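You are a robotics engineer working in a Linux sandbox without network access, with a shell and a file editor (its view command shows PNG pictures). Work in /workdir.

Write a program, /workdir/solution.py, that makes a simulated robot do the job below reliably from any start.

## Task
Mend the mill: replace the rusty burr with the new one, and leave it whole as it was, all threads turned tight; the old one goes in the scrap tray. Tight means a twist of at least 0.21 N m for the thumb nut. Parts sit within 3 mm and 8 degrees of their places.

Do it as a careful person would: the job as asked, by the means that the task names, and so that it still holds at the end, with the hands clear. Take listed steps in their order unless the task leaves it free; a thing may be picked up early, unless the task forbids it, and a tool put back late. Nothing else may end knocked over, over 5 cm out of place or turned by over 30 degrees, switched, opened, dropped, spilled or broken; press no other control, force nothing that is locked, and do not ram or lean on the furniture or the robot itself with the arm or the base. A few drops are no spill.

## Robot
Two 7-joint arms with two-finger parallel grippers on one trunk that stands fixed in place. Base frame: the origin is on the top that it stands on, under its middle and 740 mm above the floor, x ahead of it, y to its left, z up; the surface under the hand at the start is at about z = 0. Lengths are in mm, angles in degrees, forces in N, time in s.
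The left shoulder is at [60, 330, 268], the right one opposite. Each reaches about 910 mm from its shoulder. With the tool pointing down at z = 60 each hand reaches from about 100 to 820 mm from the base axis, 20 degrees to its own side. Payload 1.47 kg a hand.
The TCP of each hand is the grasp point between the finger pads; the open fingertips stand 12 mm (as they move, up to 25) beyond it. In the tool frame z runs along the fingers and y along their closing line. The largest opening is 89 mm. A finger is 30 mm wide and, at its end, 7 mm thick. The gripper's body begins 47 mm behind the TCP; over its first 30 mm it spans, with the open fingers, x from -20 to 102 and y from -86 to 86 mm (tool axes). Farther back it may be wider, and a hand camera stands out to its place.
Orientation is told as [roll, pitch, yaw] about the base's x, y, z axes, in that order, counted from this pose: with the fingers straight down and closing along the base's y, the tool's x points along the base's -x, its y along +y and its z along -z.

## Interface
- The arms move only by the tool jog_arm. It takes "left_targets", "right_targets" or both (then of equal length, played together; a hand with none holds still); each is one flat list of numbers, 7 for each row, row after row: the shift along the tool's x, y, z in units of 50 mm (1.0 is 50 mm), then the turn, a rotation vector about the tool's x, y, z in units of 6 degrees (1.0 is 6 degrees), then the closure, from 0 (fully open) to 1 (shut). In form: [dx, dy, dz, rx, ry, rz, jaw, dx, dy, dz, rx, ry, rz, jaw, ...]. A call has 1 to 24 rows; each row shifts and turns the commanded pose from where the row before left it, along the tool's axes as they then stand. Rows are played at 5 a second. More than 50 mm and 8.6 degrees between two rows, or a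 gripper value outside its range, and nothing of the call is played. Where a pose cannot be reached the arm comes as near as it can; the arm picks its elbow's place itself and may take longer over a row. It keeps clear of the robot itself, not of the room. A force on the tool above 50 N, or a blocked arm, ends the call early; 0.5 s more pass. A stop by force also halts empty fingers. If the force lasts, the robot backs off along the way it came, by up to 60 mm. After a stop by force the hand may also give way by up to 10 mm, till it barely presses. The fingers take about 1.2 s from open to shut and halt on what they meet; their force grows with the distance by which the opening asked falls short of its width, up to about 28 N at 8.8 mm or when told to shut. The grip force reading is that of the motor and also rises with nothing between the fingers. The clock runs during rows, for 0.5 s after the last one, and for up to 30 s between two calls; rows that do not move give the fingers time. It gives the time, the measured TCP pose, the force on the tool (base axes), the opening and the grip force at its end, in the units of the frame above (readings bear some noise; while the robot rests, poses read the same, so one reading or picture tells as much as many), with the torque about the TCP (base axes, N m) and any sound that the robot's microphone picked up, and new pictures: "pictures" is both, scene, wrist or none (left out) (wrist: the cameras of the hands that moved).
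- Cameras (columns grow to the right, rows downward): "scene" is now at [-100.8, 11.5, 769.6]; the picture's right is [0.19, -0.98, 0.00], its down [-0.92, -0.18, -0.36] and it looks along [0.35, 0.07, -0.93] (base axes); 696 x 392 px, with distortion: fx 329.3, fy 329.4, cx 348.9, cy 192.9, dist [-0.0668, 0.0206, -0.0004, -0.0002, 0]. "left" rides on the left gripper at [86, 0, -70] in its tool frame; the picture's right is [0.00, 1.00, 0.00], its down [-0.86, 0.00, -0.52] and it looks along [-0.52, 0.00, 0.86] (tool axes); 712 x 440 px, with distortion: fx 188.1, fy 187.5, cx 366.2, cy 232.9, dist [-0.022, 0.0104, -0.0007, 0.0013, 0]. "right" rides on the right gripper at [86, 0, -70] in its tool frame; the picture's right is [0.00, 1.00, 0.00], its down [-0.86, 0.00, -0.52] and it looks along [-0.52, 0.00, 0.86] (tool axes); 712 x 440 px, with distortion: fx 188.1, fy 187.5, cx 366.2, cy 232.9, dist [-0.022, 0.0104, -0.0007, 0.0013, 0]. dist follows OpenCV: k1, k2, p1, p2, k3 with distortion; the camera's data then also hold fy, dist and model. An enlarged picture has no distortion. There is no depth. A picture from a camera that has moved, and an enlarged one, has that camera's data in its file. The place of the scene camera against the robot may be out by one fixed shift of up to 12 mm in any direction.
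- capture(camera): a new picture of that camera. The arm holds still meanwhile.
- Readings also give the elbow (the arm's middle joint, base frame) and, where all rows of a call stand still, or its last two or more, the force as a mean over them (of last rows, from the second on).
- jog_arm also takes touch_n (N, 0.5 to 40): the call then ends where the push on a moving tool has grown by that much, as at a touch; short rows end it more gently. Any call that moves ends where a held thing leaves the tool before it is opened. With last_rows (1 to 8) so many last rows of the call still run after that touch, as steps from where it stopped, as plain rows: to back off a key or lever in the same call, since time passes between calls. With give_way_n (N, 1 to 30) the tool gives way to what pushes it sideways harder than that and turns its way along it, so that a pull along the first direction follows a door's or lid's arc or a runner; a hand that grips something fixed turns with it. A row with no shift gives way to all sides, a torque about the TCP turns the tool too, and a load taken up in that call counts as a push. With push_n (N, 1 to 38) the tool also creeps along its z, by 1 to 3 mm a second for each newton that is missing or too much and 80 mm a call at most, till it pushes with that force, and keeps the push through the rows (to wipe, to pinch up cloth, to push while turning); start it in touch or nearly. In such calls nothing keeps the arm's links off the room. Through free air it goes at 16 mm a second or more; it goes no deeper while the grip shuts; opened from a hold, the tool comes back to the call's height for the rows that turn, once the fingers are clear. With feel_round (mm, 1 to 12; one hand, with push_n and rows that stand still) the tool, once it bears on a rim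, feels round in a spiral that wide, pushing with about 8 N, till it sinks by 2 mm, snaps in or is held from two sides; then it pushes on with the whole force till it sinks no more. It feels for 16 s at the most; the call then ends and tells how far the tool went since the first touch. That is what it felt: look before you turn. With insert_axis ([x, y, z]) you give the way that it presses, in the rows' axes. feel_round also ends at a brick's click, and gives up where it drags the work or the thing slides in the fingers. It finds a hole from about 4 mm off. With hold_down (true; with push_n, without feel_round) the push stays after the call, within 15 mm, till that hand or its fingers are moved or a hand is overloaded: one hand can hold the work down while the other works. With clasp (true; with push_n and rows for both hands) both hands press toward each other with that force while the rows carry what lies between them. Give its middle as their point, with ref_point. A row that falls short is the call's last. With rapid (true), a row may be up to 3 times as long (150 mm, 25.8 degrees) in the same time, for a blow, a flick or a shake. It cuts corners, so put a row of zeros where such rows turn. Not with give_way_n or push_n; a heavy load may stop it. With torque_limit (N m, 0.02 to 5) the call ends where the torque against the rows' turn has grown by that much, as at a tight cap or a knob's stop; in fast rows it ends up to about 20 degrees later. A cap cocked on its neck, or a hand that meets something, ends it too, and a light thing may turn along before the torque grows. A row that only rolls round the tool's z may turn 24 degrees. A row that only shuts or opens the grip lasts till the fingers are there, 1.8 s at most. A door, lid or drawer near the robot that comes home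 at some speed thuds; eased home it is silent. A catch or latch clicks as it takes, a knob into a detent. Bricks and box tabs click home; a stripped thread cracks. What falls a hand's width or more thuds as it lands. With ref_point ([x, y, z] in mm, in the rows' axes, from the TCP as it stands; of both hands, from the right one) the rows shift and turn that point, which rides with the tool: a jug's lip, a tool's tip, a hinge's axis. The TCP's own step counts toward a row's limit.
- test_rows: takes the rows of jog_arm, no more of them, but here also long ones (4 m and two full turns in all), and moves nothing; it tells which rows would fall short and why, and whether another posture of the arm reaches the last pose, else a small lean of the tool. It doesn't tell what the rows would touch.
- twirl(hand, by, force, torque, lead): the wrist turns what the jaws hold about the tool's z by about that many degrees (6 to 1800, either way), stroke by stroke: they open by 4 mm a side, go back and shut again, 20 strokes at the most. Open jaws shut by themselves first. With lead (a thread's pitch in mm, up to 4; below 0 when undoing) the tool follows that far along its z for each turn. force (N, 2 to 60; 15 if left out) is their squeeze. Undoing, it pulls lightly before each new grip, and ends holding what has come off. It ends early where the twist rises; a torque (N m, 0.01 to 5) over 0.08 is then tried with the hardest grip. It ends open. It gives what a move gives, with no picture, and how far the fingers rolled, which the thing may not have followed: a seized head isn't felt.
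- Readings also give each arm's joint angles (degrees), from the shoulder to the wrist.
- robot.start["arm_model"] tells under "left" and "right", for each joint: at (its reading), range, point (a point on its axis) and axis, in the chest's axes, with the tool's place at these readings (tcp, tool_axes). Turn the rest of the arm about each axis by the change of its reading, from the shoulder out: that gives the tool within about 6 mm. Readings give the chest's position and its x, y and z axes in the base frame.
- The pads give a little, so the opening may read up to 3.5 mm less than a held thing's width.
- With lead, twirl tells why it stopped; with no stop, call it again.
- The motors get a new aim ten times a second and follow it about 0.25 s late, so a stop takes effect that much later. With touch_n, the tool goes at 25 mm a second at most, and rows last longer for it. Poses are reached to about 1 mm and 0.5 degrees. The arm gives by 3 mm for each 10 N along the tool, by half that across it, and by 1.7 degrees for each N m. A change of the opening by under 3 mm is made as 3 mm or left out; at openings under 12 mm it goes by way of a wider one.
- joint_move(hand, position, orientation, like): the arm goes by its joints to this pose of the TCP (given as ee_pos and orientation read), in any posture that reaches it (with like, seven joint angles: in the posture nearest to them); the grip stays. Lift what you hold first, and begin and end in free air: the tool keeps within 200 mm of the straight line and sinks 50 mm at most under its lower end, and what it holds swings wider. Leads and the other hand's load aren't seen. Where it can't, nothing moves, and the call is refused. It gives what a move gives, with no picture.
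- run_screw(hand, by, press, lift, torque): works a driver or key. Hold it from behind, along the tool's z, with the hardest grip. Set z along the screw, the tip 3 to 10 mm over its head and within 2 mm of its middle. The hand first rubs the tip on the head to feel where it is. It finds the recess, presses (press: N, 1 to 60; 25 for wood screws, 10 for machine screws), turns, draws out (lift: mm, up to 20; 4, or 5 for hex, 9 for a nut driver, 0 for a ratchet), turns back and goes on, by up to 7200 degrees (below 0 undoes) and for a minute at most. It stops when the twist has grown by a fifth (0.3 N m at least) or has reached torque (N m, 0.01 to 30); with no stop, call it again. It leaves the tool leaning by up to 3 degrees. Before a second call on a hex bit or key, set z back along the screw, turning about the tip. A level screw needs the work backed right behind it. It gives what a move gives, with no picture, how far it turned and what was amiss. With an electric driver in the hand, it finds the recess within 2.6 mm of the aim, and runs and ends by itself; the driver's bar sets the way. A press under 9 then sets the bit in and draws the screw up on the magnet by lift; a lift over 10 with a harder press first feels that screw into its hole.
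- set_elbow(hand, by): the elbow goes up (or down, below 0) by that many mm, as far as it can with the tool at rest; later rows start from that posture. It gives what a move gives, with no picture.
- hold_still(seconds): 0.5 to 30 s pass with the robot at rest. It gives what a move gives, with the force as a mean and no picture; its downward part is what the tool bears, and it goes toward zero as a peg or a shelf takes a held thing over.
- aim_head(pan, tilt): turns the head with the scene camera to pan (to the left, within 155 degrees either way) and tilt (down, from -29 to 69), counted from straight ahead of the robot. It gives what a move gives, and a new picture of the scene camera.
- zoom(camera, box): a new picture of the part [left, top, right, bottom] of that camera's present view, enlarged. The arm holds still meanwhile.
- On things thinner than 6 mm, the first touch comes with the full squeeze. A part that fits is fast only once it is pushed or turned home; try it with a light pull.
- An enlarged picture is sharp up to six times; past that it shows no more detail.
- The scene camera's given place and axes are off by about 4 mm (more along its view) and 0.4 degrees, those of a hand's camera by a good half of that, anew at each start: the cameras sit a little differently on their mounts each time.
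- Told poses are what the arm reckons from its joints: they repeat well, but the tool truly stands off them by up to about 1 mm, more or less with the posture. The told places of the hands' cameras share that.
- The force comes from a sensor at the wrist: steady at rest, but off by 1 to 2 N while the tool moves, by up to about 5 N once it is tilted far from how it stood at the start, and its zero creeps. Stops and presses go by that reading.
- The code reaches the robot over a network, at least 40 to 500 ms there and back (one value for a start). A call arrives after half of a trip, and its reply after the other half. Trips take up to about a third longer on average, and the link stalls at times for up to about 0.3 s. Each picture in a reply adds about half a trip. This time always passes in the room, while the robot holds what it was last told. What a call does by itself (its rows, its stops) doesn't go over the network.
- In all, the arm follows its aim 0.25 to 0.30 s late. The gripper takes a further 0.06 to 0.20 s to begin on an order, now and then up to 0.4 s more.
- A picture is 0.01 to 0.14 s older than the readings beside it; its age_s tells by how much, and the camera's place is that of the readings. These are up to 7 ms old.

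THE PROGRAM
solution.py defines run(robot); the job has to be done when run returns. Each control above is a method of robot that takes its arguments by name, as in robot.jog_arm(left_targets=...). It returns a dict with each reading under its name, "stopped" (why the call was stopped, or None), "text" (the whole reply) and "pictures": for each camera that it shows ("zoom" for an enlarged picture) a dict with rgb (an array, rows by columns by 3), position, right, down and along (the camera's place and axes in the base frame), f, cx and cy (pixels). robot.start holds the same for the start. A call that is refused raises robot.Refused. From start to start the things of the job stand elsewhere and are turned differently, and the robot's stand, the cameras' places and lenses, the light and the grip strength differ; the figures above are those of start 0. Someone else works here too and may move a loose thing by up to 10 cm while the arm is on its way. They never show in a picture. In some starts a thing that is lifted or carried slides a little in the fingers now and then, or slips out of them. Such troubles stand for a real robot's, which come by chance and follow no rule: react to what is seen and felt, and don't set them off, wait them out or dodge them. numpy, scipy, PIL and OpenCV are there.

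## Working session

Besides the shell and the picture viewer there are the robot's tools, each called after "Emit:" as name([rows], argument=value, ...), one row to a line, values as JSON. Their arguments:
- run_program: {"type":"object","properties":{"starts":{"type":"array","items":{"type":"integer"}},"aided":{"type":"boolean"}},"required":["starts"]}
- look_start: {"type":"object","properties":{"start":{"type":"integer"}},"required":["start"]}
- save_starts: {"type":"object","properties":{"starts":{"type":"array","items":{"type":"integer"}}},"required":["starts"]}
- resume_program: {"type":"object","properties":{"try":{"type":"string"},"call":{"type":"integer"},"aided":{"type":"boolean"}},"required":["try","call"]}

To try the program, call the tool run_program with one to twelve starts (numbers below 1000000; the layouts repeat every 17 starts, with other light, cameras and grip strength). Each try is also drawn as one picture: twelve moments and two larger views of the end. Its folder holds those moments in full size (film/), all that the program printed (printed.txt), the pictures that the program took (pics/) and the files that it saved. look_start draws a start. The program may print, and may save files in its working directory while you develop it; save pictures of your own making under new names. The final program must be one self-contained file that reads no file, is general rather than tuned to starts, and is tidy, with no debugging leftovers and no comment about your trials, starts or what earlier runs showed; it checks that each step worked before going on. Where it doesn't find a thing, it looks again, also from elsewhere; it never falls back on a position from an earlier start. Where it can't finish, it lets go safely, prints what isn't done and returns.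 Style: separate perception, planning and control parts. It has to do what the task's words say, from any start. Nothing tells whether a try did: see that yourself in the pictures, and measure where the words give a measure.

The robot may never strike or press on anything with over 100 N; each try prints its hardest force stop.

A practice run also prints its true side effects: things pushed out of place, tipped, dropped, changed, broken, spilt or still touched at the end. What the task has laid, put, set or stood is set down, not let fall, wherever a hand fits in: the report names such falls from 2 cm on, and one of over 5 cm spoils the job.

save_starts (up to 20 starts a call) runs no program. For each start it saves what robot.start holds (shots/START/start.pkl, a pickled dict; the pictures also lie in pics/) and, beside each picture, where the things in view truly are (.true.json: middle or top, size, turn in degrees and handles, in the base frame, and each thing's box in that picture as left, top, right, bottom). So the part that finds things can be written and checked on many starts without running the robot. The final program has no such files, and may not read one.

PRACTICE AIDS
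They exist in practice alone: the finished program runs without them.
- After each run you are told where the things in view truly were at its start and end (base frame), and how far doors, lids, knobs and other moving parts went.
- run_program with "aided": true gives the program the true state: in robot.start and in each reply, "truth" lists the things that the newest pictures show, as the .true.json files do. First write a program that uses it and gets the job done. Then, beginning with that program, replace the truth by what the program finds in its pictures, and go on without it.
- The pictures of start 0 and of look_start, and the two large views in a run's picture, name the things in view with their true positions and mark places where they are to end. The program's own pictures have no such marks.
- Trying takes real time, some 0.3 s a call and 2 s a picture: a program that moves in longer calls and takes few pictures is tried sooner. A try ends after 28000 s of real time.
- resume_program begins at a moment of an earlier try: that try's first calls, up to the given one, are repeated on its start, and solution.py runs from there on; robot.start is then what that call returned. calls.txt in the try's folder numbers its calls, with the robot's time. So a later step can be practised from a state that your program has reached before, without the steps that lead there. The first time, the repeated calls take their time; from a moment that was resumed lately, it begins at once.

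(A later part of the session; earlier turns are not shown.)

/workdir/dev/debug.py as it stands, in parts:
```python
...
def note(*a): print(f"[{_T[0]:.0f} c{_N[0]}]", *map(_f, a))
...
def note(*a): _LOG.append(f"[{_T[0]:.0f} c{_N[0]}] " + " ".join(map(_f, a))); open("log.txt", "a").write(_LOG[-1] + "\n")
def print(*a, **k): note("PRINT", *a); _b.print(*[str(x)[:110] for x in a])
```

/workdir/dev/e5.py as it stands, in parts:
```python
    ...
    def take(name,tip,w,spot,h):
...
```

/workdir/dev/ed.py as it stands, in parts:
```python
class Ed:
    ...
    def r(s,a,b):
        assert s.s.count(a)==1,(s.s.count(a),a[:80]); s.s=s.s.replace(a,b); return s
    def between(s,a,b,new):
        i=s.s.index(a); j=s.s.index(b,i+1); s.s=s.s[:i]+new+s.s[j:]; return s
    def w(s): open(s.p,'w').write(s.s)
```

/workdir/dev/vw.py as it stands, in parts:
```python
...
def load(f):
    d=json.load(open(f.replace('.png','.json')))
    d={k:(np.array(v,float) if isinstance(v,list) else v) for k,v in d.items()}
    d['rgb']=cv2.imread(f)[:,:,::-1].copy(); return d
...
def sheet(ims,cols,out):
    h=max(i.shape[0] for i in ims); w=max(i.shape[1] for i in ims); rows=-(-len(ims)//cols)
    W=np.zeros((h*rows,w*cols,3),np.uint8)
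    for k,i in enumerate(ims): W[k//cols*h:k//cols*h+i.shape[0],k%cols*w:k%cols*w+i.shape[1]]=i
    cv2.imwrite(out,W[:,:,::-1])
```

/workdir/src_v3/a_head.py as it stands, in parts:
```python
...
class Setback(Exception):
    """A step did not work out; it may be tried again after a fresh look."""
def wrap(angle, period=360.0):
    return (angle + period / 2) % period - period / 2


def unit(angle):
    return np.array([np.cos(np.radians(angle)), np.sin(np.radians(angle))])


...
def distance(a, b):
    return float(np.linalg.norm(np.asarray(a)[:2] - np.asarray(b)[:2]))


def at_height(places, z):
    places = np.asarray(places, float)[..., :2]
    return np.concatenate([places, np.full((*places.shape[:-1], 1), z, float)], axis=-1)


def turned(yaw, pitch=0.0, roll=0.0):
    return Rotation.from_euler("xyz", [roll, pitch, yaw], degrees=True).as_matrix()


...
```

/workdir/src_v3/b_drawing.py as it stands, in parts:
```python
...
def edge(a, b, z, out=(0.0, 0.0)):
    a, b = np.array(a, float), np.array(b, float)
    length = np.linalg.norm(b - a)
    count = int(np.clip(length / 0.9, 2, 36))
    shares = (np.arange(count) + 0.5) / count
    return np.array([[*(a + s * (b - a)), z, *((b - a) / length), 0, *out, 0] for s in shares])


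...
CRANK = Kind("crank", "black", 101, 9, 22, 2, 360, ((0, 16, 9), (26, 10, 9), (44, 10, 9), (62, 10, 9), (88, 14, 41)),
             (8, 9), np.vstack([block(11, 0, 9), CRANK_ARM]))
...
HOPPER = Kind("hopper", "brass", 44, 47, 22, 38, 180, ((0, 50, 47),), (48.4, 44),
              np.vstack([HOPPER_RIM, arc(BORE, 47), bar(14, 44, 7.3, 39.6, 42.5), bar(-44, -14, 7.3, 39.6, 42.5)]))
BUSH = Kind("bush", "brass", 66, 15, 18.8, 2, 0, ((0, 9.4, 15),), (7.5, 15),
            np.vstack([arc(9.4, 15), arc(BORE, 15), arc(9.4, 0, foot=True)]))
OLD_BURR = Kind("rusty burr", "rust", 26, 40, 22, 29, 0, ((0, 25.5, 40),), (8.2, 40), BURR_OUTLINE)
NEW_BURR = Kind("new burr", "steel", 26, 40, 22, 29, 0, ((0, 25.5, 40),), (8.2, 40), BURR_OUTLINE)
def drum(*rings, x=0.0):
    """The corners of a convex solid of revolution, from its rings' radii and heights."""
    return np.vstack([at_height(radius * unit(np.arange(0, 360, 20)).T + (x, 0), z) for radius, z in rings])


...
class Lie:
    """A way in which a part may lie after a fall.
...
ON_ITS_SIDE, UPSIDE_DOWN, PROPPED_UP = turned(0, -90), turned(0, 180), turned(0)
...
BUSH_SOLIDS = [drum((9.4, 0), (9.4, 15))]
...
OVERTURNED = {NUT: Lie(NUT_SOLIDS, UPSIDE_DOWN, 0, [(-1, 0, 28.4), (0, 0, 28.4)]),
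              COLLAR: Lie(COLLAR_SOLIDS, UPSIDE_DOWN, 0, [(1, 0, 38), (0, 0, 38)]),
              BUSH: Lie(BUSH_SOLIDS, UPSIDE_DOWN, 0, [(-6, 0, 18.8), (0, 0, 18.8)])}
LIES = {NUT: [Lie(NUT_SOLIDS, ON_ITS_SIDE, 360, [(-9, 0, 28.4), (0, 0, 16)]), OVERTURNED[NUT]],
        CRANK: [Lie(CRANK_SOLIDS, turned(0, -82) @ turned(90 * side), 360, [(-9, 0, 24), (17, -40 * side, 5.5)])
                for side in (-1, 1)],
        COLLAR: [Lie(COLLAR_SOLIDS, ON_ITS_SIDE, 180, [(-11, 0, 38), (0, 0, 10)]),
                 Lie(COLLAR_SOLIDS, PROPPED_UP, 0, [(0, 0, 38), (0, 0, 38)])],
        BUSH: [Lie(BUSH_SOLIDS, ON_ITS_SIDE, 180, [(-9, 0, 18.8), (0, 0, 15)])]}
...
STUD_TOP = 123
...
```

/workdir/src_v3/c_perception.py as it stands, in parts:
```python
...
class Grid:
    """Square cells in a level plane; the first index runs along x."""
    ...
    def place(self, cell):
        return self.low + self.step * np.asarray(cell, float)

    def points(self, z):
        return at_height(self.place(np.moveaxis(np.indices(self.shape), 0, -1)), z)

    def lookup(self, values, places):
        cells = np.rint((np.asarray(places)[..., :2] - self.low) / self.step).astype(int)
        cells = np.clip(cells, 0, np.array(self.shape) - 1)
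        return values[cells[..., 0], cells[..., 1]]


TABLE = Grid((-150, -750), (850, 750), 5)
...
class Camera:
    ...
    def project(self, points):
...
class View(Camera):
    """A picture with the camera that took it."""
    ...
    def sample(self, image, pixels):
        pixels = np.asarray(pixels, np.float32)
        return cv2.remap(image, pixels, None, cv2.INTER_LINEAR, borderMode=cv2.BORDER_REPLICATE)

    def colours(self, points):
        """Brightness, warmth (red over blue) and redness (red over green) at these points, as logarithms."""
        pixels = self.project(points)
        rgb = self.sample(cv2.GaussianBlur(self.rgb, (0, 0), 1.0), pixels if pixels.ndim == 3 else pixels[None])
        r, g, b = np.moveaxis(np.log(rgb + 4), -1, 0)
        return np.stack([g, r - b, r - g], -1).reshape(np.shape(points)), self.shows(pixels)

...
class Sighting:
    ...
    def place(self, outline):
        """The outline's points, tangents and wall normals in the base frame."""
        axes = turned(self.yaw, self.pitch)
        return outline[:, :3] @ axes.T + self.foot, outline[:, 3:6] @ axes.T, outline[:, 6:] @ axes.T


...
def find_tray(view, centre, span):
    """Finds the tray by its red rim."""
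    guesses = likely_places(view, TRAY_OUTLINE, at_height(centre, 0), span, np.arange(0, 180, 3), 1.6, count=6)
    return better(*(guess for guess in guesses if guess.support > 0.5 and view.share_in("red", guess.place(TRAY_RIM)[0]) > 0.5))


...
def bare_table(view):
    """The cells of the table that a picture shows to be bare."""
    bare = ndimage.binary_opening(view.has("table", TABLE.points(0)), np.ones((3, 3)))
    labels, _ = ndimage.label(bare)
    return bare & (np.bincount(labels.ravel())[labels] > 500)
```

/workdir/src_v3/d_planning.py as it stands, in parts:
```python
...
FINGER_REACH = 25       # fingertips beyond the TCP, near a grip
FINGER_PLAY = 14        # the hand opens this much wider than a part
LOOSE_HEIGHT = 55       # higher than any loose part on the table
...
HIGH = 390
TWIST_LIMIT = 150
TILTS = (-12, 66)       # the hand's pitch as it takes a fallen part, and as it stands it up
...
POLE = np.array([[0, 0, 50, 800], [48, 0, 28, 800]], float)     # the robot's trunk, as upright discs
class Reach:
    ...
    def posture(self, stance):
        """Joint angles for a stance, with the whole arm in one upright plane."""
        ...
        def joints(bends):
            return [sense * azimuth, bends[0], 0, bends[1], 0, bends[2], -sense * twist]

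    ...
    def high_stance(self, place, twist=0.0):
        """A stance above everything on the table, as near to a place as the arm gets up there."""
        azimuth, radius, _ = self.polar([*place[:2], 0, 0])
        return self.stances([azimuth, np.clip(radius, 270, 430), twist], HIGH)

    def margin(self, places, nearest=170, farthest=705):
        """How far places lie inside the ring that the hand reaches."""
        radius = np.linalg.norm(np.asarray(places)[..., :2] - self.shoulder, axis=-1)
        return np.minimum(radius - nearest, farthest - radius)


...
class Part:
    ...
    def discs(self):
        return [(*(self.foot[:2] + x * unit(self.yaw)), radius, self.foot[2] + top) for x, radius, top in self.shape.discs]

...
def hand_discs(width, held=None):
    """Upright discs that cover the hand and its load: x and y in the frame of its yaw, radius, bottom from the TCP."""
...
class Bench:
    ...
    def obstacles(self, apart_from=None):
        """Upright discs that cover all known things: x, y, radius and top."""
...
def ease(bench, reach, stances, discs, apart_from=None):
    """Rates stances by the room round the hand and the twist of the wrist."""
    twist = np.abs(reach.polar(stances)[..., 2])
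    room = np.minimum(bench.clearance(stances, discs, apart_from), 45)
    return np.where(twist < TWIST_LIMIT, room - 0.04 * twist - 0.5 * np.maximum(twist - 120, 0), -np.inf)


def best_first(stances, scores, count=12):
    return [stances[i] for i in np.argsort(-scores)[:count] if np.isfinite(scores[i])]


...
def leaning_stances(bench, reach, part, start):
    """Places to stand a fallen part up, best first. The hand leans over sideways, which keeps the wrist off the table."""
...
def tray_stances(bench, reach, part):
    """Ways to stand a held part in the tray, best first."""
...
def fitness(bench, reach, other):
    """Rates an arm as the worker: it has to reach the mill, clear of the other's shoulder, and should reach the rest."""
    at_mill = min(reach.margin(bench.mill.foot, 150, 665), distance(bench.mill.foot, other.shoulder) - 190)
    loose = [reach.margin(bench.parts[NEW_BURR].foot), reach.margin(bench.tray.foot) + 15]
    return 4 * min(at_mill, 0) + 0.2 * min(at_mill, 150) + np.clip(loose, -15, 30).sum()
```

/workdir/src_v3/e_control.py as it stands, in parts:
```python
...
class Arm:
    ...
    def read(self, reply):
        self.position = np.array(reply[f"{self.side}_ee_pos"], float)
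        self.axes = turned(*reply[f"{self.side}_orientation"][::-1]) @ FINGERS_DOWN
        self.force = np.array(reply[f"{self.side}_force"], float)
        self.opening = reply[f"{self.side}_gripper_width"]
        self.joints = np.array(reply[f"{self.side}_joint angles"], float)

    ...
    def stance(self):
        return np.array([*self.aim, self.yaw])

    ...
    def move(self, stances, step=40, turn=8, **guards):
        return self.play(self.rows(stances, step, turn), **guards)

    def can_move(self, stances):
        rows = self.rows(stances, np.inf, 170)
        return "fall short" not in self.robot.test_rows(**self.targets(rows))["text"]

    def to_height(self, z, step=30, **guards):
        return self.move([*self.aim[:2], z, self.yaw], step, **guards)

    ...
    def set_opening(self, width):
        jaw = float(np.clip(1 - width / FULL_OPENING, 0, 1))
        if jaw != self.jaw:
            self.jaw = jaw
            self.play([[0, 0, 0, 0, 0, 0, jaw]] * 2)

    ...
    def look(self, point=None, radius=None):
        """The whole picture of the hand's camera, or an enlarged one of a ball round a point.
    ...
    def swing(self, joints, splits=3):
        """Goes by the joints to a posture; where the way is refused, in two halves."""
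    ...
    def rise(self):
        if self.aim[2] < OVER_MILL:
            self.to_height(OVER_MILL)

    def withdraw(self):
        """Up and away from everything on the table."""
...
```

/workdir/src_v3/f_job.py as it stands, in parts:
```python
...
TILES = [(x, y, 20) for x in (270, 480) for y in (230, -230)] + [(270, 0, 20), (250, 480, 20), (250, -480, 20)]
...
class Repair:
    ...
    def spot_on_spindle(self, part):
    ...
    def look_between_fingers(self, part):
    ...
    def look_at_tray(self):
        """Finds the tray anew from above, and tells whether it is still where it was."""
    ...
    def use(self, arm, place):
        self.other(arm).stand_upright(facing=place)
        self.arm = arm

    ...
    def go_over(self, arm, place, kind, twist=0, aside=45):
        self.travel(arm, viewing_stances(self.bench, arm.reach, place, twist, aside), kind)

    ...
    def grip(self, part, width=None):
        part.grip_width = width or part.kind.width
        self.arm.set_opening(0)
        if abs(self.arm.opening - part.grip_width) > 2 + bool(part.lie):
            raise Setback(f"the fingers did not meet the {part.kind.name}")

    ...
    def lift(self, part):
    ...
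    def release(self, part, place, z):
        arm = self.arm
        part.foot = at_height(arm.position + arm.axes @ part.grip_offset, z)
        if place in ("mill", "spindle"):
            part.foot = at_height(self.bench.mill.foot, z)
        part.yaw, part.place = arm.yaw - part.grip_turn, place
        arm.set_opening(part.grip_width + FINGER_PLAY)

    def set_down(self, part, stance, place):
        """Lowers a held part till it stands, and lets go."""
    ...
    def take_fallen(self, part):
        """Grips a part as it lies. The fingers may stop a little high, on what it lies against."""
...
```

View /tmp/a.png

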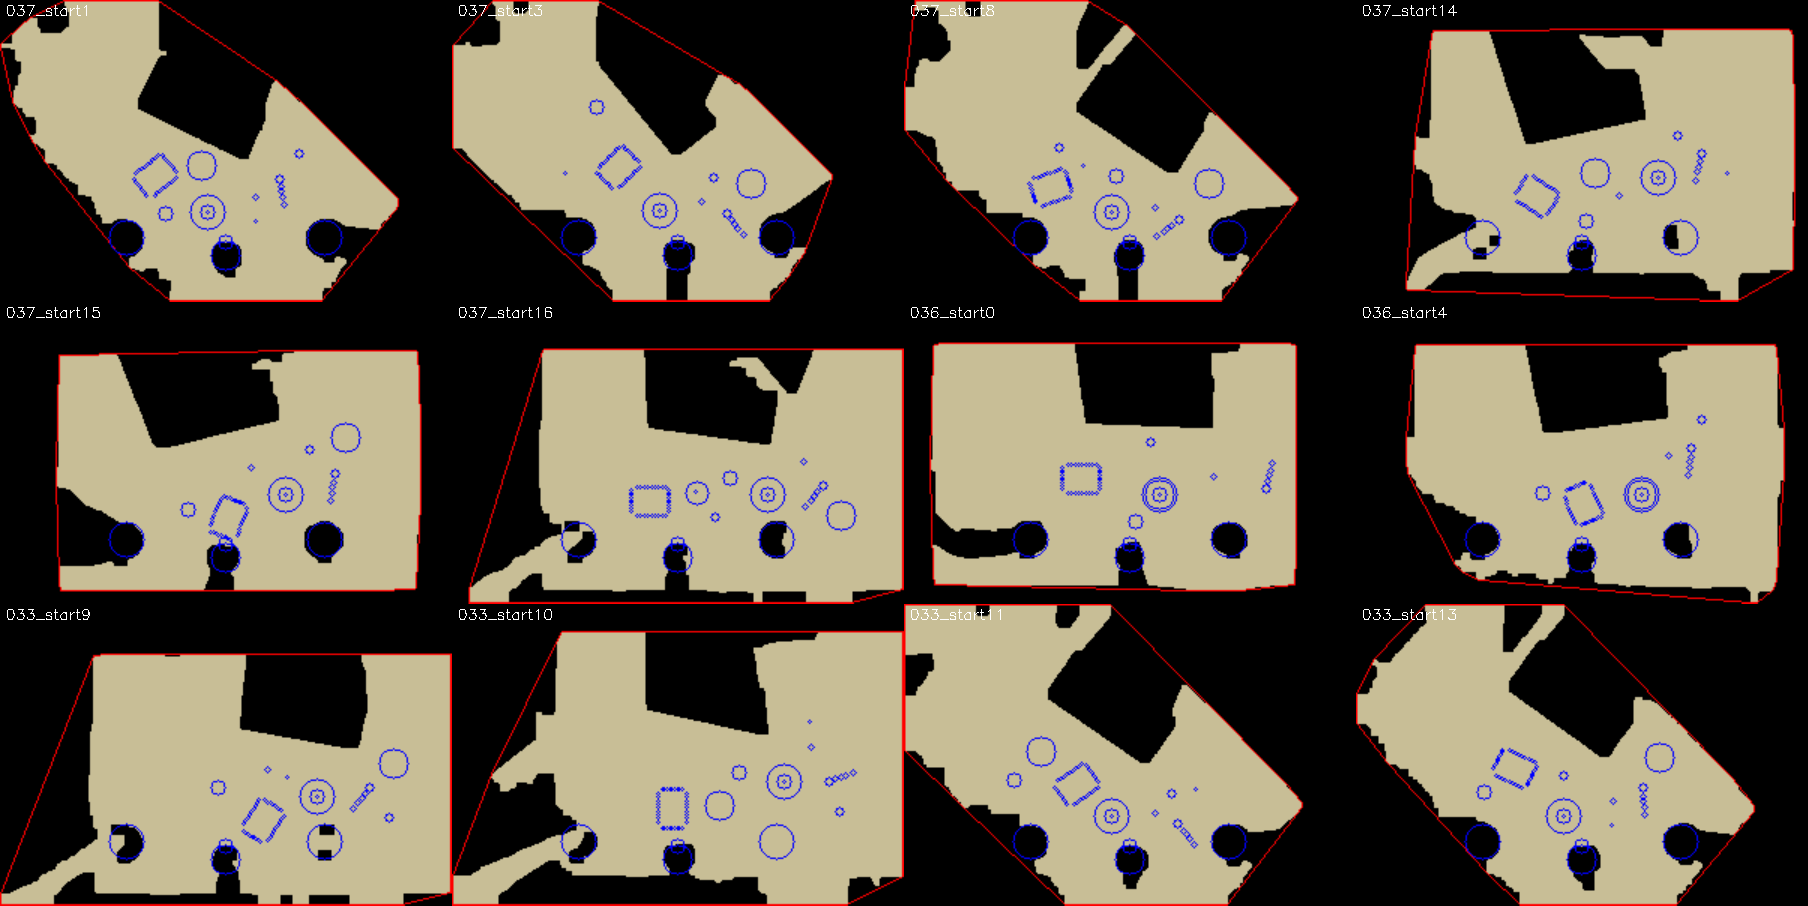

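```bash
cd /workdir/dev; python3 - <<'E'
from ed import Ed
e=Ed('b_drawing.py')
e.r('''    The two holds are where the fingers grip it, closing along y and along x: x, y and the width between them.''',
'''    The holds are where the fingers grip it, closing along y and, if they can, along x: x, y and the width between them.''')
e.r('''CRANK_SOLIDS = [''','''BURR_SOLIDS = [drum((25, 0), (25, 1.5), (13.5, 26)), drum((11, 26), (11, 40))]
CRANK_SOLIDS = [''')
e.r('''        BUSH: [Lie(BUSH_SOLIDS, ON_ITS_SIDE, 180, [(-9, 0, 18.8), (0, 0, 15)])]}''',
'''        BUSH: [Lie(BUSH_SOLIDS, ON_ITS_SIDE, 180, [(-9, 0, 18.8), (0, 0, 15)])],
        **dict.fromkeys((OLD_BURR, NEW_BURR), [Lie(BURR_SOLIDS, turned(0, -110), 360, [(-28, 0, 22)])])}''')
e.w()

e=Ed('c_perception.py')
e.s+='''
def signed_distance(inside):
    """How far each cell of the table lies inside a region; below zero outside of it."""
    return TABLE.step * (ndimage.distance_transform_edt(inside) - ndimage.distance_transform_edt(~inside))


def inland(views):
    """How far each cell lies inside the table's edge."""
    bare = np.any([bare_table(view) for view in views], axis=0)
    top = np.zeros(TABLE.shape, np.uint8)
    if bare.any():
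        cv2.fillConvexPoly(top, cv2.convexHull(np.argwhere(bare)[:, ::-1].astype(np.int32)), 1)
    return signed_distance(top > 0)

'''
e.r('''> 500)

def signed''','''> 500)


def signed''') if '> 500)\n\ndef signed' in e.s else None
e.w()

e=Ed('d_planning.py')
e.r('''OVER_MILL = 175 ''','''CARRYING_HEIGHT = 32    # of a load over the open table; it clears the tray's rim
OVER_MILL = 175 ''')
e.r('''POLE = np.array([[0, 0, 50, 800], [48, 0, 28, 800]], float)     # the robot's trunk, as upright discs''',
'''ROBOT = [(0, 0, 50, 800), (48, 0, 28, 800), (60, 330, 60, 800), (60, -330, 60, 800)]    # trunk and arm mounts, as discs''')
e.r('''    def high_stance(self, place, twist=0.0):''','''    def high_stance(self, place):''').r("np.clip(radius, 270, 430), twist], HIGH)","np.clip(radius, 270, 430), 0], HIGH)")
e.r('''    x, y, _ = lie.holds[1]
''','''    x, y, _ = lie.holds[-1]
''')
e.r('''class Bench:
''','''def leaning_height(lie):
    """The TCP's height at which a leaning hand, or the fallen part in it, meets the table."""
    x, y, _ = lie.holds[0]
    corners = (np.vstack(lie.solids) - (x, y, FINGER_REACH + 4)) @ turned(0, TILTS[1] - TILTS[0]).T
    return max(FINGER_REACH, -corners[:, 2].min())


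def disc_places(stances, discs):
    """The x and y of each of the hand's discs in each stance."""
    cos, sin = unit(stances[..., 3:])
    return stances[..., :1] + cos * discs[:, 0] - sin * discs[:, 1], stances[..., 1:2] + sin * discs[:, 0] + cos * discs[:, 1]


class Bench:
''')
e.r('''        self.open_space = np.zeros(TABLE.shape)
''','''        self.open_space = self.inland = np.zeros(TABLE.shape)
''')
e.r('''        x, y, radius, _ = self.obstacles(apart_from=part).T''','''        x, y, radius, _ = np.transpose([*ROBOT, *self.obstacles(apart_from=part)])''')
e.r("return np.array([*POLE, *discs, *self.avoided])","return np.array([*discs, *self.avoided])")
e.r("for x, y, radius, _ in self.obstacles()[len(POLE):]:","for x, y, radius, _ in self.obstacles():")
e.between('''        tall = ndimage.binary_opening(~bare''','''def ease(''','''        self.open_space = signed_distance(~ndimage.binary_opening(~bare, np.ones((7, 7))))
        self.inland = inland(views)

    def clearance(self, stances, discs, apart_from=None):
        """The least gap between the hand's discs and anything that stands up to them, for each stance."""
        x, y = disc_places(stances, discs)
        gaps = TABLE.lookup(self.open_space, np.stack([x, y], -1)) - discs[:, 2]
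        for ox, oy, radius, top in (*ROBOT, *self.obstacles(apart_from)):
            gap = np.hypot(x - ox, y - oy) - radius - discs[:, 2]
            gaps = np.where(stances[..., 2:3] + discs[:, 3] < top + 6, np.minimum(gaps, gap), gaps)
        return gaps.min(-1)

    def lowest(self, stances, discs):
        """The least height of the TCP at which the hand's discs pass over the known things near them, for each stance."""
        x, y = disc_places(stances, discs)
        floors = np.full(x.shape, float(CARRYING_HEIGHT))
        for ox, oy, radius, top in self.obstacles():
            floors = np.where(np.hypot(x - ox, y - oy) < radius + discs[:, 2] + 14, np.maximum(floors, top + 10), floors)
        return (floors - discs[:, 3]).max(-1)

    def safe_height(self):
        """The TCP's height at which the fingertips pass over all known things."""
        return self.obstacles()[:, 3].max() + 12 + FINGER_REACH


''')
e.r('''def viewing_stances(''','''def perch(bench, reach, place):
    """A high stance as near to a place as the hand gets without jutting over the table's edge, where a wall may stand."""
    wanted = reach.high_stance(place)
    azimuth, radius, _ = reach.polar(wanted)
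    stances = reach.stances([(azimuth + turn, r, 0) for turn in range(-90, 91, 10) for r in (radius, 270)], HIGH)
    jut = np.maximum(60 - TABLE.lookup(bench.inland, stances[:, :2] - 90 * unit(stances[:, 3]).T), 0)
    return stances[np.argmin(np.linalg.norm(stances[:, :2] - wanted[:2], axis=1) + 20 * jut)]


def viewing_stances(''')
e.r("reach.stances(polar, bench.safe_height() + FINGER_REACH)","reach.stances(polar, bench.safe_height())")
e.r("for turn in (0, 90, 180, 270)))","for turn in range(0, 360, 180 // len(part.lie.holds))))")
e.r('''    way = np.linalg.norm(stances[:, :2] - bench.mill.foot[:2], axis=1) + 0.4 * twisting
    return best_first(stances, np.where(fit, ease(bench, reach, stances, discs) - 0.08 * way, -np.inf), 30)[::3]''',
'''    way = np.linalg.norm(stances[:, :2] - bench.mill.foot[:2], axis=1) + 0.7 * twisting
    brink = np.maximum(160 - TABLE.lookup(bench.inland, stances), 0)
    return best_first(stances, np.where(fit, ease(bench, reach, stances, discs) - 0.08 * way - 0.3 * brink, -np.inf), 30)[::3]''')
e.r("They lie near the mill, and suit the next grip too.","They lie near the mill, off the edge, and suit the next grip.")
e.r('''    return best_first(stances, np.where(room > -12, np.minimum(room, 40) - 0.02 * way, -np.inf), 30)[::2]''',
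'''    brink = np.maximum(160 - TABLE.lookup(bench.inland, stances), 0)
    return best_first(stances, np.where(room > -12, np.minimum(room, 40) - 0.02 * way - 0.1 * brink, -np.inf), 30)[::2]''')
e.between('def routes(','def fitness(','''def detours(reach, start, goal):
    """Paths round the shoulder in polar terms: the direct one, and others that bulge away from it."""
    first, last = reach.polar(start), reach.polar(goal)
    share = np.linspace(0, 1, 21)[:, None]
    bulges = np.array([(azimuth, radius, twist) for azimuth in (0, -8, 8) for radius in (0, -50, 50, -110, 110, -180)
                       for twist in (0, -45, 45, -90, 90)])
    low = np.minimum([-np.inf, 200, -TWIST_LIMIT], np.minimum(first, last))
    high = np.maximum([np.inf, 630, TWIST_LIMIT], np.maximum(first, last))
    return np.clip(first + share * (last - first) + np.sin(np.pi * share) * bulges[:, None], low, high)


def cheapest(bench, paths, discs, tolls=0.0):
    """The two paths that are shortest, where tight places and tolls make a stretch count for more, in few stances."""
    steps = np.linalg.norm(np.diff(paths, axis=1) * (1, 1, 1, 3.5), axis=2)
    rates = 1 + tolls + 0.04 * np.maximum(20 - bench.clearance(paths, discs), 0) ** 2
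    for index in np.argsort(np.sum(steps * (rates[:, 1:] + rates[:, :-1]), axis=1))[:2]:
        path, level = paths[index], np.abs(np.diff(paths[index, :, 2])) < 1
        stride = int(np.clip(28 / np.max(steps[index, level], initial=1), 1, 20))
        kept = np.arange(len(path))[::-1] % stride == 0
        kept[:-1] |= ~level
        kept[1:] |= ~level
        yield path[kept]


def free_routes(bench, reach, start, goal, discs):
    """Paths for an empty hand to a stance over a goal. They keep the start's height where the arm can."""
    polar, height = detours(reach, start, goal), bench.safe_height()
    paths = reach.stances(polar, np.interp(polar[..., 1], (450, 620), (max(start[2], height), height)))
    return [[*path, np.array([*goal[:2], height, goal[3]])] for path in cheapest(bench, paths, discs)]


def carrying_routes(bench, reach, start, goal, discs):
    """Paths for a loaded hand to a stance over a goal. They keep the load low, and rise only where they must."""
    paths = reach.stances(detours(reach, start, goal), 0.0)
    heights = paths[..., 2] = ndimage.maximum_filter1d(bench.lowest(paths, discs), 3, axis=1)
    tolls = (heights - heights.min()) / 30
    return [[np.array([*start[:2], path[0, 2], start[3]]), *path] for path in cheapest(bench, paths, discs, tolls)]


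''')
e.w()

e=Ed('e_control.py')
e.r('''    def go_high(self, place):
        """From anywhere to a stance high over a place."""
        self.withdraw()
        self.swing(self.reach.posture(self.reach.high_stance(place)))
''','''    def raise_elbow(self):
        """Undoes the sideways drift of the elbow, which brings joints near their ends."""
        if abs(self.joints[2]) > 45:
            self.read(self.robot.set_elbow(hand=self.side, by=300))
            self.aim, self.aim_axes = self.position, self.axes

    def go_high(self, stance):
        """From anywhere to a high stance, with the arm in its natural posture."""
        self.withdraw()
        self.swing(self.reach.posture(stance))
''')
e.w()

e=Ed('f_job.py')
e.r('''        for arm in self.arms:
            for tile in TILES:
                if arm.reach.margin(tile, 120, 560) > 0:
                    self.use(arm, tile)
                    arm.go_high(tile)
                    yield arm.look(tile, 185)
''','''        self.bench.inland = inland(self.views)
        for arm in self.arms:
            for tile in TILES:
                if TABLE.lookup(self.bench.inland, tile) > 0 and distance(perch(self.bench, arm.reach, tile), tile) < 130:
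                    self.go_high(arm, tile)
                    yield arm.look(tile, 185)
''')
e.r('''        self.use(arm, bench.mill.foot)
        arm.go_high(bench.mill.foot)
''','''        self.go_high(arm, bench.mill.foot)
''')
e.r('''        view = self.arm.look(at_height(axis, 95), 90)
''','''        view = self.arm.look(at_height(axis, (kind.seat + STUD_TOP) / 2), 90 if kind in (HOPPER, CRANK) else 55)
''')
e.r('''        arm, bench, kind = self.arm, self.bench, part.kind
        for twist in (0, 90, -90):
            self.go_over(arm, part.foot, kind, twist)
            if distance(part.foot, bench.mill.foot) < 20 and self.spot_on_spindle(part):
                return
''','''        arm, bench, kind = self.arm, self.bench, part.kind
        over_mill = distance(part.foot, bench.mill.foot) < 45
        for twist in (0, 90, -90):
            self.go_over(arm, bench.mill.foot if over_mill else part.foot, kind, twist, aside=0 if over_mill else 45)
            if over_mill and self.spot_on_spindle(part):
                return
''')
e.between('    def look_at_tray(','    # Moving about','''    def look_at_tray(self):
        """Finds the tray anew, if need be from higher up, and tells whether it is still where it was."""
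        arm, bench = self.arm, self.bench
        before = bench.tray.foot
        for _ in range(2):
            tray = find_tray(arm.look(before, 170), before, 130)
            note("tray", tray and (tray.foot, tray.support))
            if tray:
                bench.tray = tray
                return distance(tray.foot, before) < 5
            arm.to_height(min(arm.aim[2] + 70, 240))
        raise Setback("the tray is not to be seen")

''')
e.between('    def travel(','    def go_over(','''    def go_high(self, arm, place):
        self.use(arm, place)
        arm.go_high(perch(self.bench, arm.reach, place))

    def get_ready(self, arm, place, kind):
        """Takes an empty hand up into free air, and opens it for a part."""
        if arm.upright:
            self.go_high(arm, place)
        if arm.aim[2] < self.bench.safe_height() - 3:
            arm.to_height(self.bench.safe_height())
        arm.set_opening(kind.width + FINGER_PLAY)

    def travel(self, arm, goals, kind):
        """Takes the hand over the first of these stances that it can reach, and returns that."""
        held = self.bench.held()
        routes = carrying_routes if held else free_routes
        for goal in goals:
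            self.use(arm, goal)
            if not held:
                self.get_ready(arm, goal, kind)
            for path in routes(self.bench, arm.reach, arm.stance, goal, hand_discs(kind.width, held)):
                if arm.can_move([*path, goal]):
                    if held:
                        self.draw_off(held)
                        note("carry", kind.name, arm.joints.round(), np.array(path)[:, 2].round() - held.grip_offset[2].round())
                    arm.move(path, step=28 if held else 40)
                    return goal
        self.balks[arm.side, kind] += 1
        raise Setback(f"the {arm.side} hand finds no way to its place for the {kind.name}")

''')
e.r('''        if abs(self.arm.opening - part.grip_width) > 2 + bool(part.lie):
''','''        if abs(self.arm.opening - part.grip_width) > 2 + bool(part.lie):
            if part.place == "spindle":
                part.place = "lost"
''')
e.r('''        if part.lie:
            return self.take_fallen(part)
        self.grip(part)
        if part.loose:
            part.fell = False
            self.look_between_fingers(part)
        self.lift(part)
''','''        if part.lie:
            return self.take_fallen(part)
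        self.grip(part)
        if part.loose:
            part.fell = False
            self.look_between_fingers(part)
        self.take(part)
''')
e.between('    def lift(self','        arm = self.arm\n        for turn in (4','''    def take(self, part):
        """Notes how a gripped part sits in the hand."""
        arm = self.arm
        part.grip_offset = arm.axes.T @ (part.foot - arm.position)
        part.grip_turn = wrap(arm.yaw - part.yaw)
        if part.place == "mill":
            part.mill_turn = part.grip_turn
        part.place, part.askew, part.bumps = "hand", part.place == "spindle", []
        note("lift", part.kind.name, part.grip_offset, part.grip_turn)

    def held_foot(self, part):
        return self.arm.position + self.arm.axes @ part.grip_offset

    def has_slipped(self, part):
        return self.arm.opening < part.grip_width - 3.5

    def draw_off(self, part):
        """Lifts a held part clear of the spindle. Where it sticks, it is wriggled; failing that, left for a new grip."""
        foot = self.held_foot(part)
        if distance(foot, self.bench.mill.foot) > 15 or foot[2] > STUD_TOP + 3:
            return
''')
e.r('''self.release(part, "spindle", arm.position[2] - part.grip_offset[2])''','''self.release(part, "spindle", self.held_foot(part)[2])''')
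e.r('''        part.foot = at_height(arm.position + arm.axes @ part.grip_offset, z)
        if place in ("mill", "spindle"):
            part.foot = at_height(self.bench.mill.foot, z)
''','''        part.foot = at_height(self.bench.mill.foot if place in ("mill", "spindle") else self.held_foot(part), z)
''')
e.r('''        touched = (arm.move(stance + (0, 0, LOOSE_HEIGHT + 20 * (part.kind is CRANK), 0))
                   or arm.move(stance + (0, 0, 6, 0), step=5, touch_n=force + 1)
                   or arm.move(stance - (0, 0, 6, 0), step=2, touch_n=force))
        note("set down", part.kind.name, stance, touched, arm.position[2] - stance[2])
''','''        touched = (arm.move(stance + (0, 0, 6, 0), step=5, touch_n=force + 1)
                   or arm.move(stance - (0, 0, 6, 0), step=2, touch_n=force))
        note("set down", part.kind.name, stance, touched, arm.position[2] - stance[2])
        if self.has_slipped(part):
            raise Setback(f"the {part.kind.name} has slipped")
''')
e.r('''            self.go_over(arm, bench.tray.foot, part.kind)
            if self.look_at_tray():
                break
        self.set_down(part, self.travel(arm, tray_stances(bench, arm.reach, part), part.kind), "tray")
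''','''            stance = self.travel(arm, tray_stances(bench, arm.reach, part), part.kind)
            if self.look_at_tray():
                return self.set_down(part, stance, "tray")
        raise Setback("the tray is seen at ever other places")
''')
e.r('''            if touched and arm.position[2] > stance[2] + 1.5:''','''            if touched and arm.position[2] > stance[2] + 1.5 and not self.has_slipped(part):''')
e.r('''        if not touched or arm.position[2] > stance[2] + 2:
            self.draw_off(part)
''','''        if not touched or arm.position[2] > stance[2] + 2 or self.has_slipped(part):
''')
e.r('''        self.lift(part)
        arm.move(above, step=10)
''','''        self.take(part)
        arm.move([x, y, z + 20, yaw, pitch], step=10)
''')
e.r('''        above = [x, y, LOOSE_HEIGHT + FINGER_REACH, yaw, pitch]
''','')
e.r('''if arm.move(above, touch_n=12) or arm.move([x, y, z, yaw, pitch], step=5, touch_n=4):''',
'''if (arm.move([x, y, LOOSE_HEIGHT + FINGER_REACH, yaw, pitch], touch_n=12)
                or arm.move([x, y, z, yaw, pitch], step=5, touch_n=4)):''')
e.between('        x, y, z, yaw = self.travel(arm, leaning_stances','    # The nut','''        x, y, _, yaw = self.travel(arm, leaning_stances(bench, arm.reach, part, arm.stance), part.kind)
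        z = leaning_height(part.lie)
        high, low, down = ([x, y, z + height, yaw, TILTS[1]] for height in (100, 45, -8))
        if arm.can_move([low, down]):
            arm.to_height(max(low[2], arm.aim[2]))
            if not arm.move(low, turn=4, touch_n=12):
                arm.move(down, step=3, touch_n=4)
            note("tipped", arm.joints, arm.position, z, arm.force)
        if arm.position[2] > z + 20 or arm.aim_axes[2, 2] < -0.5:
            bench.avoided.append((*((x, y) + 110 * unit(yaw)), 10, LOOSE_HEIGHT))
            raise Setback(f"the {arm.side} hand cannot lean over here")
        self.release(part, "lost", 0)
        arm.move(high, step=15)
        arm.to_height(high[2])
        self.go_high(arm, part.foot)

''')
e.r("return self.lift(nut)","return self.take(nut)")
e.r('''        if part and arm.opening < part.grip_width - 3.5:
            part.foot, part.place, part.fell = arm.position + arm.axes @ part.grip_offset, "lost", True
''','''        if part and self.has_slipped(part):
            part.foot, part.place, part.fell = self.held_foot(part), "lost", True
''')
e.r('''            arm.rise()

    def persist''','''            arm.rise()
        arm.raise_elbow()

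    def persist''')
e.w()
E
tail -22 ../src/c_perception.py; cd ..; dev/build.sh | grep -v "unused local"; grep -n "safe_height\|POLE\|\.lift(" src/*.py
cd dev; cat > t17.py <<'E'
exec(open('st.py').read())
from vw import load,sheet
print({k.name:[round(leaning_height(l)) for l in ls if l.tipped] for k,ls in LIES.items()}, [round(leaning_height(l)) for l in OVERTURNED.values()])
ims=[]
for n in (288,292,296,303,304,312,317,322):
    v=View(load(f'../runs/037_start3/pics/{n}_zoom.png'))
    g=Grid((449,348),(569,468),0.5); c,sh=v.colours(g.points(12)); c=c-v.table_colour
    if sh.mean()<0.5: continue
    ims+=[v.sample(v.rgb,v.project(g.points(12))).astype(np.uint8)]+[cv2.applyColorMap(np.clip(128+c[...,i]*k,0,255).astype(np.uint8),cv2.COLORMAP_JET)[...,::-1] for i,k in ((0,128),(1,400),(2,800))]
sheet(ims,8,'/tmp/a.png')
E
python3 t17.py
```

```text
@cache
def bare_table(view):
    """The cells of the table that a picture shows to be bare."""
    bare = ndimage.binary_opening(view.has("table", TABLE.points(0)), np.ones((3, 3)))
    labels, _ = ndimage.label(bare)
    return bare & (np.bincount(labels.ravel())[labels] > 500)



def signed_distance(inside):
    """How far each cell of the table lies inside a region; below zero outside of it."""
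    return TABLE.step * (ndimage.distance_transform_edt(inside) - ndimage.distance_transform_edt(~inside))


def inland(views):
    """How far each cell lies inside the table's edge."""
    bare = np.any([bare_table(view) for view in views], axis=0)
    top = np.zeros(TABLE.shape, np.uint8)
    if bare.any():
        cv2.fillConvexPoly(top, cv2.convexHull(np.argwhere(bare)[:, ::-1].astype(np.int32)), 1)
    return signed_distance(top > 0)

unused top: ['CRANK_SOLIDS', 'restored', 'true']
unused methods: []
1833 solution.py
src/d_planning.py:213:    def safe_height(self):
src/d_planning.py:247:    stances = reach.stances(polar, bench.safe_height())
src/d_planning.py:348:    polar, height = detours(reach, start, goal), bench.safe_height()
src/f_job.py:203:        if arm.aim[2] < self.bench.safe_height() - 3:
src/f_job.py:204:            arm.to_height(self.bench.safe_height())
{'thumb nut': [25, 25], 'crank': [33, 33], 'notched collar': [25], 'bush': [25], 'rusty burr': [58], 'new burr': [58]} [25, 25, 25]
```

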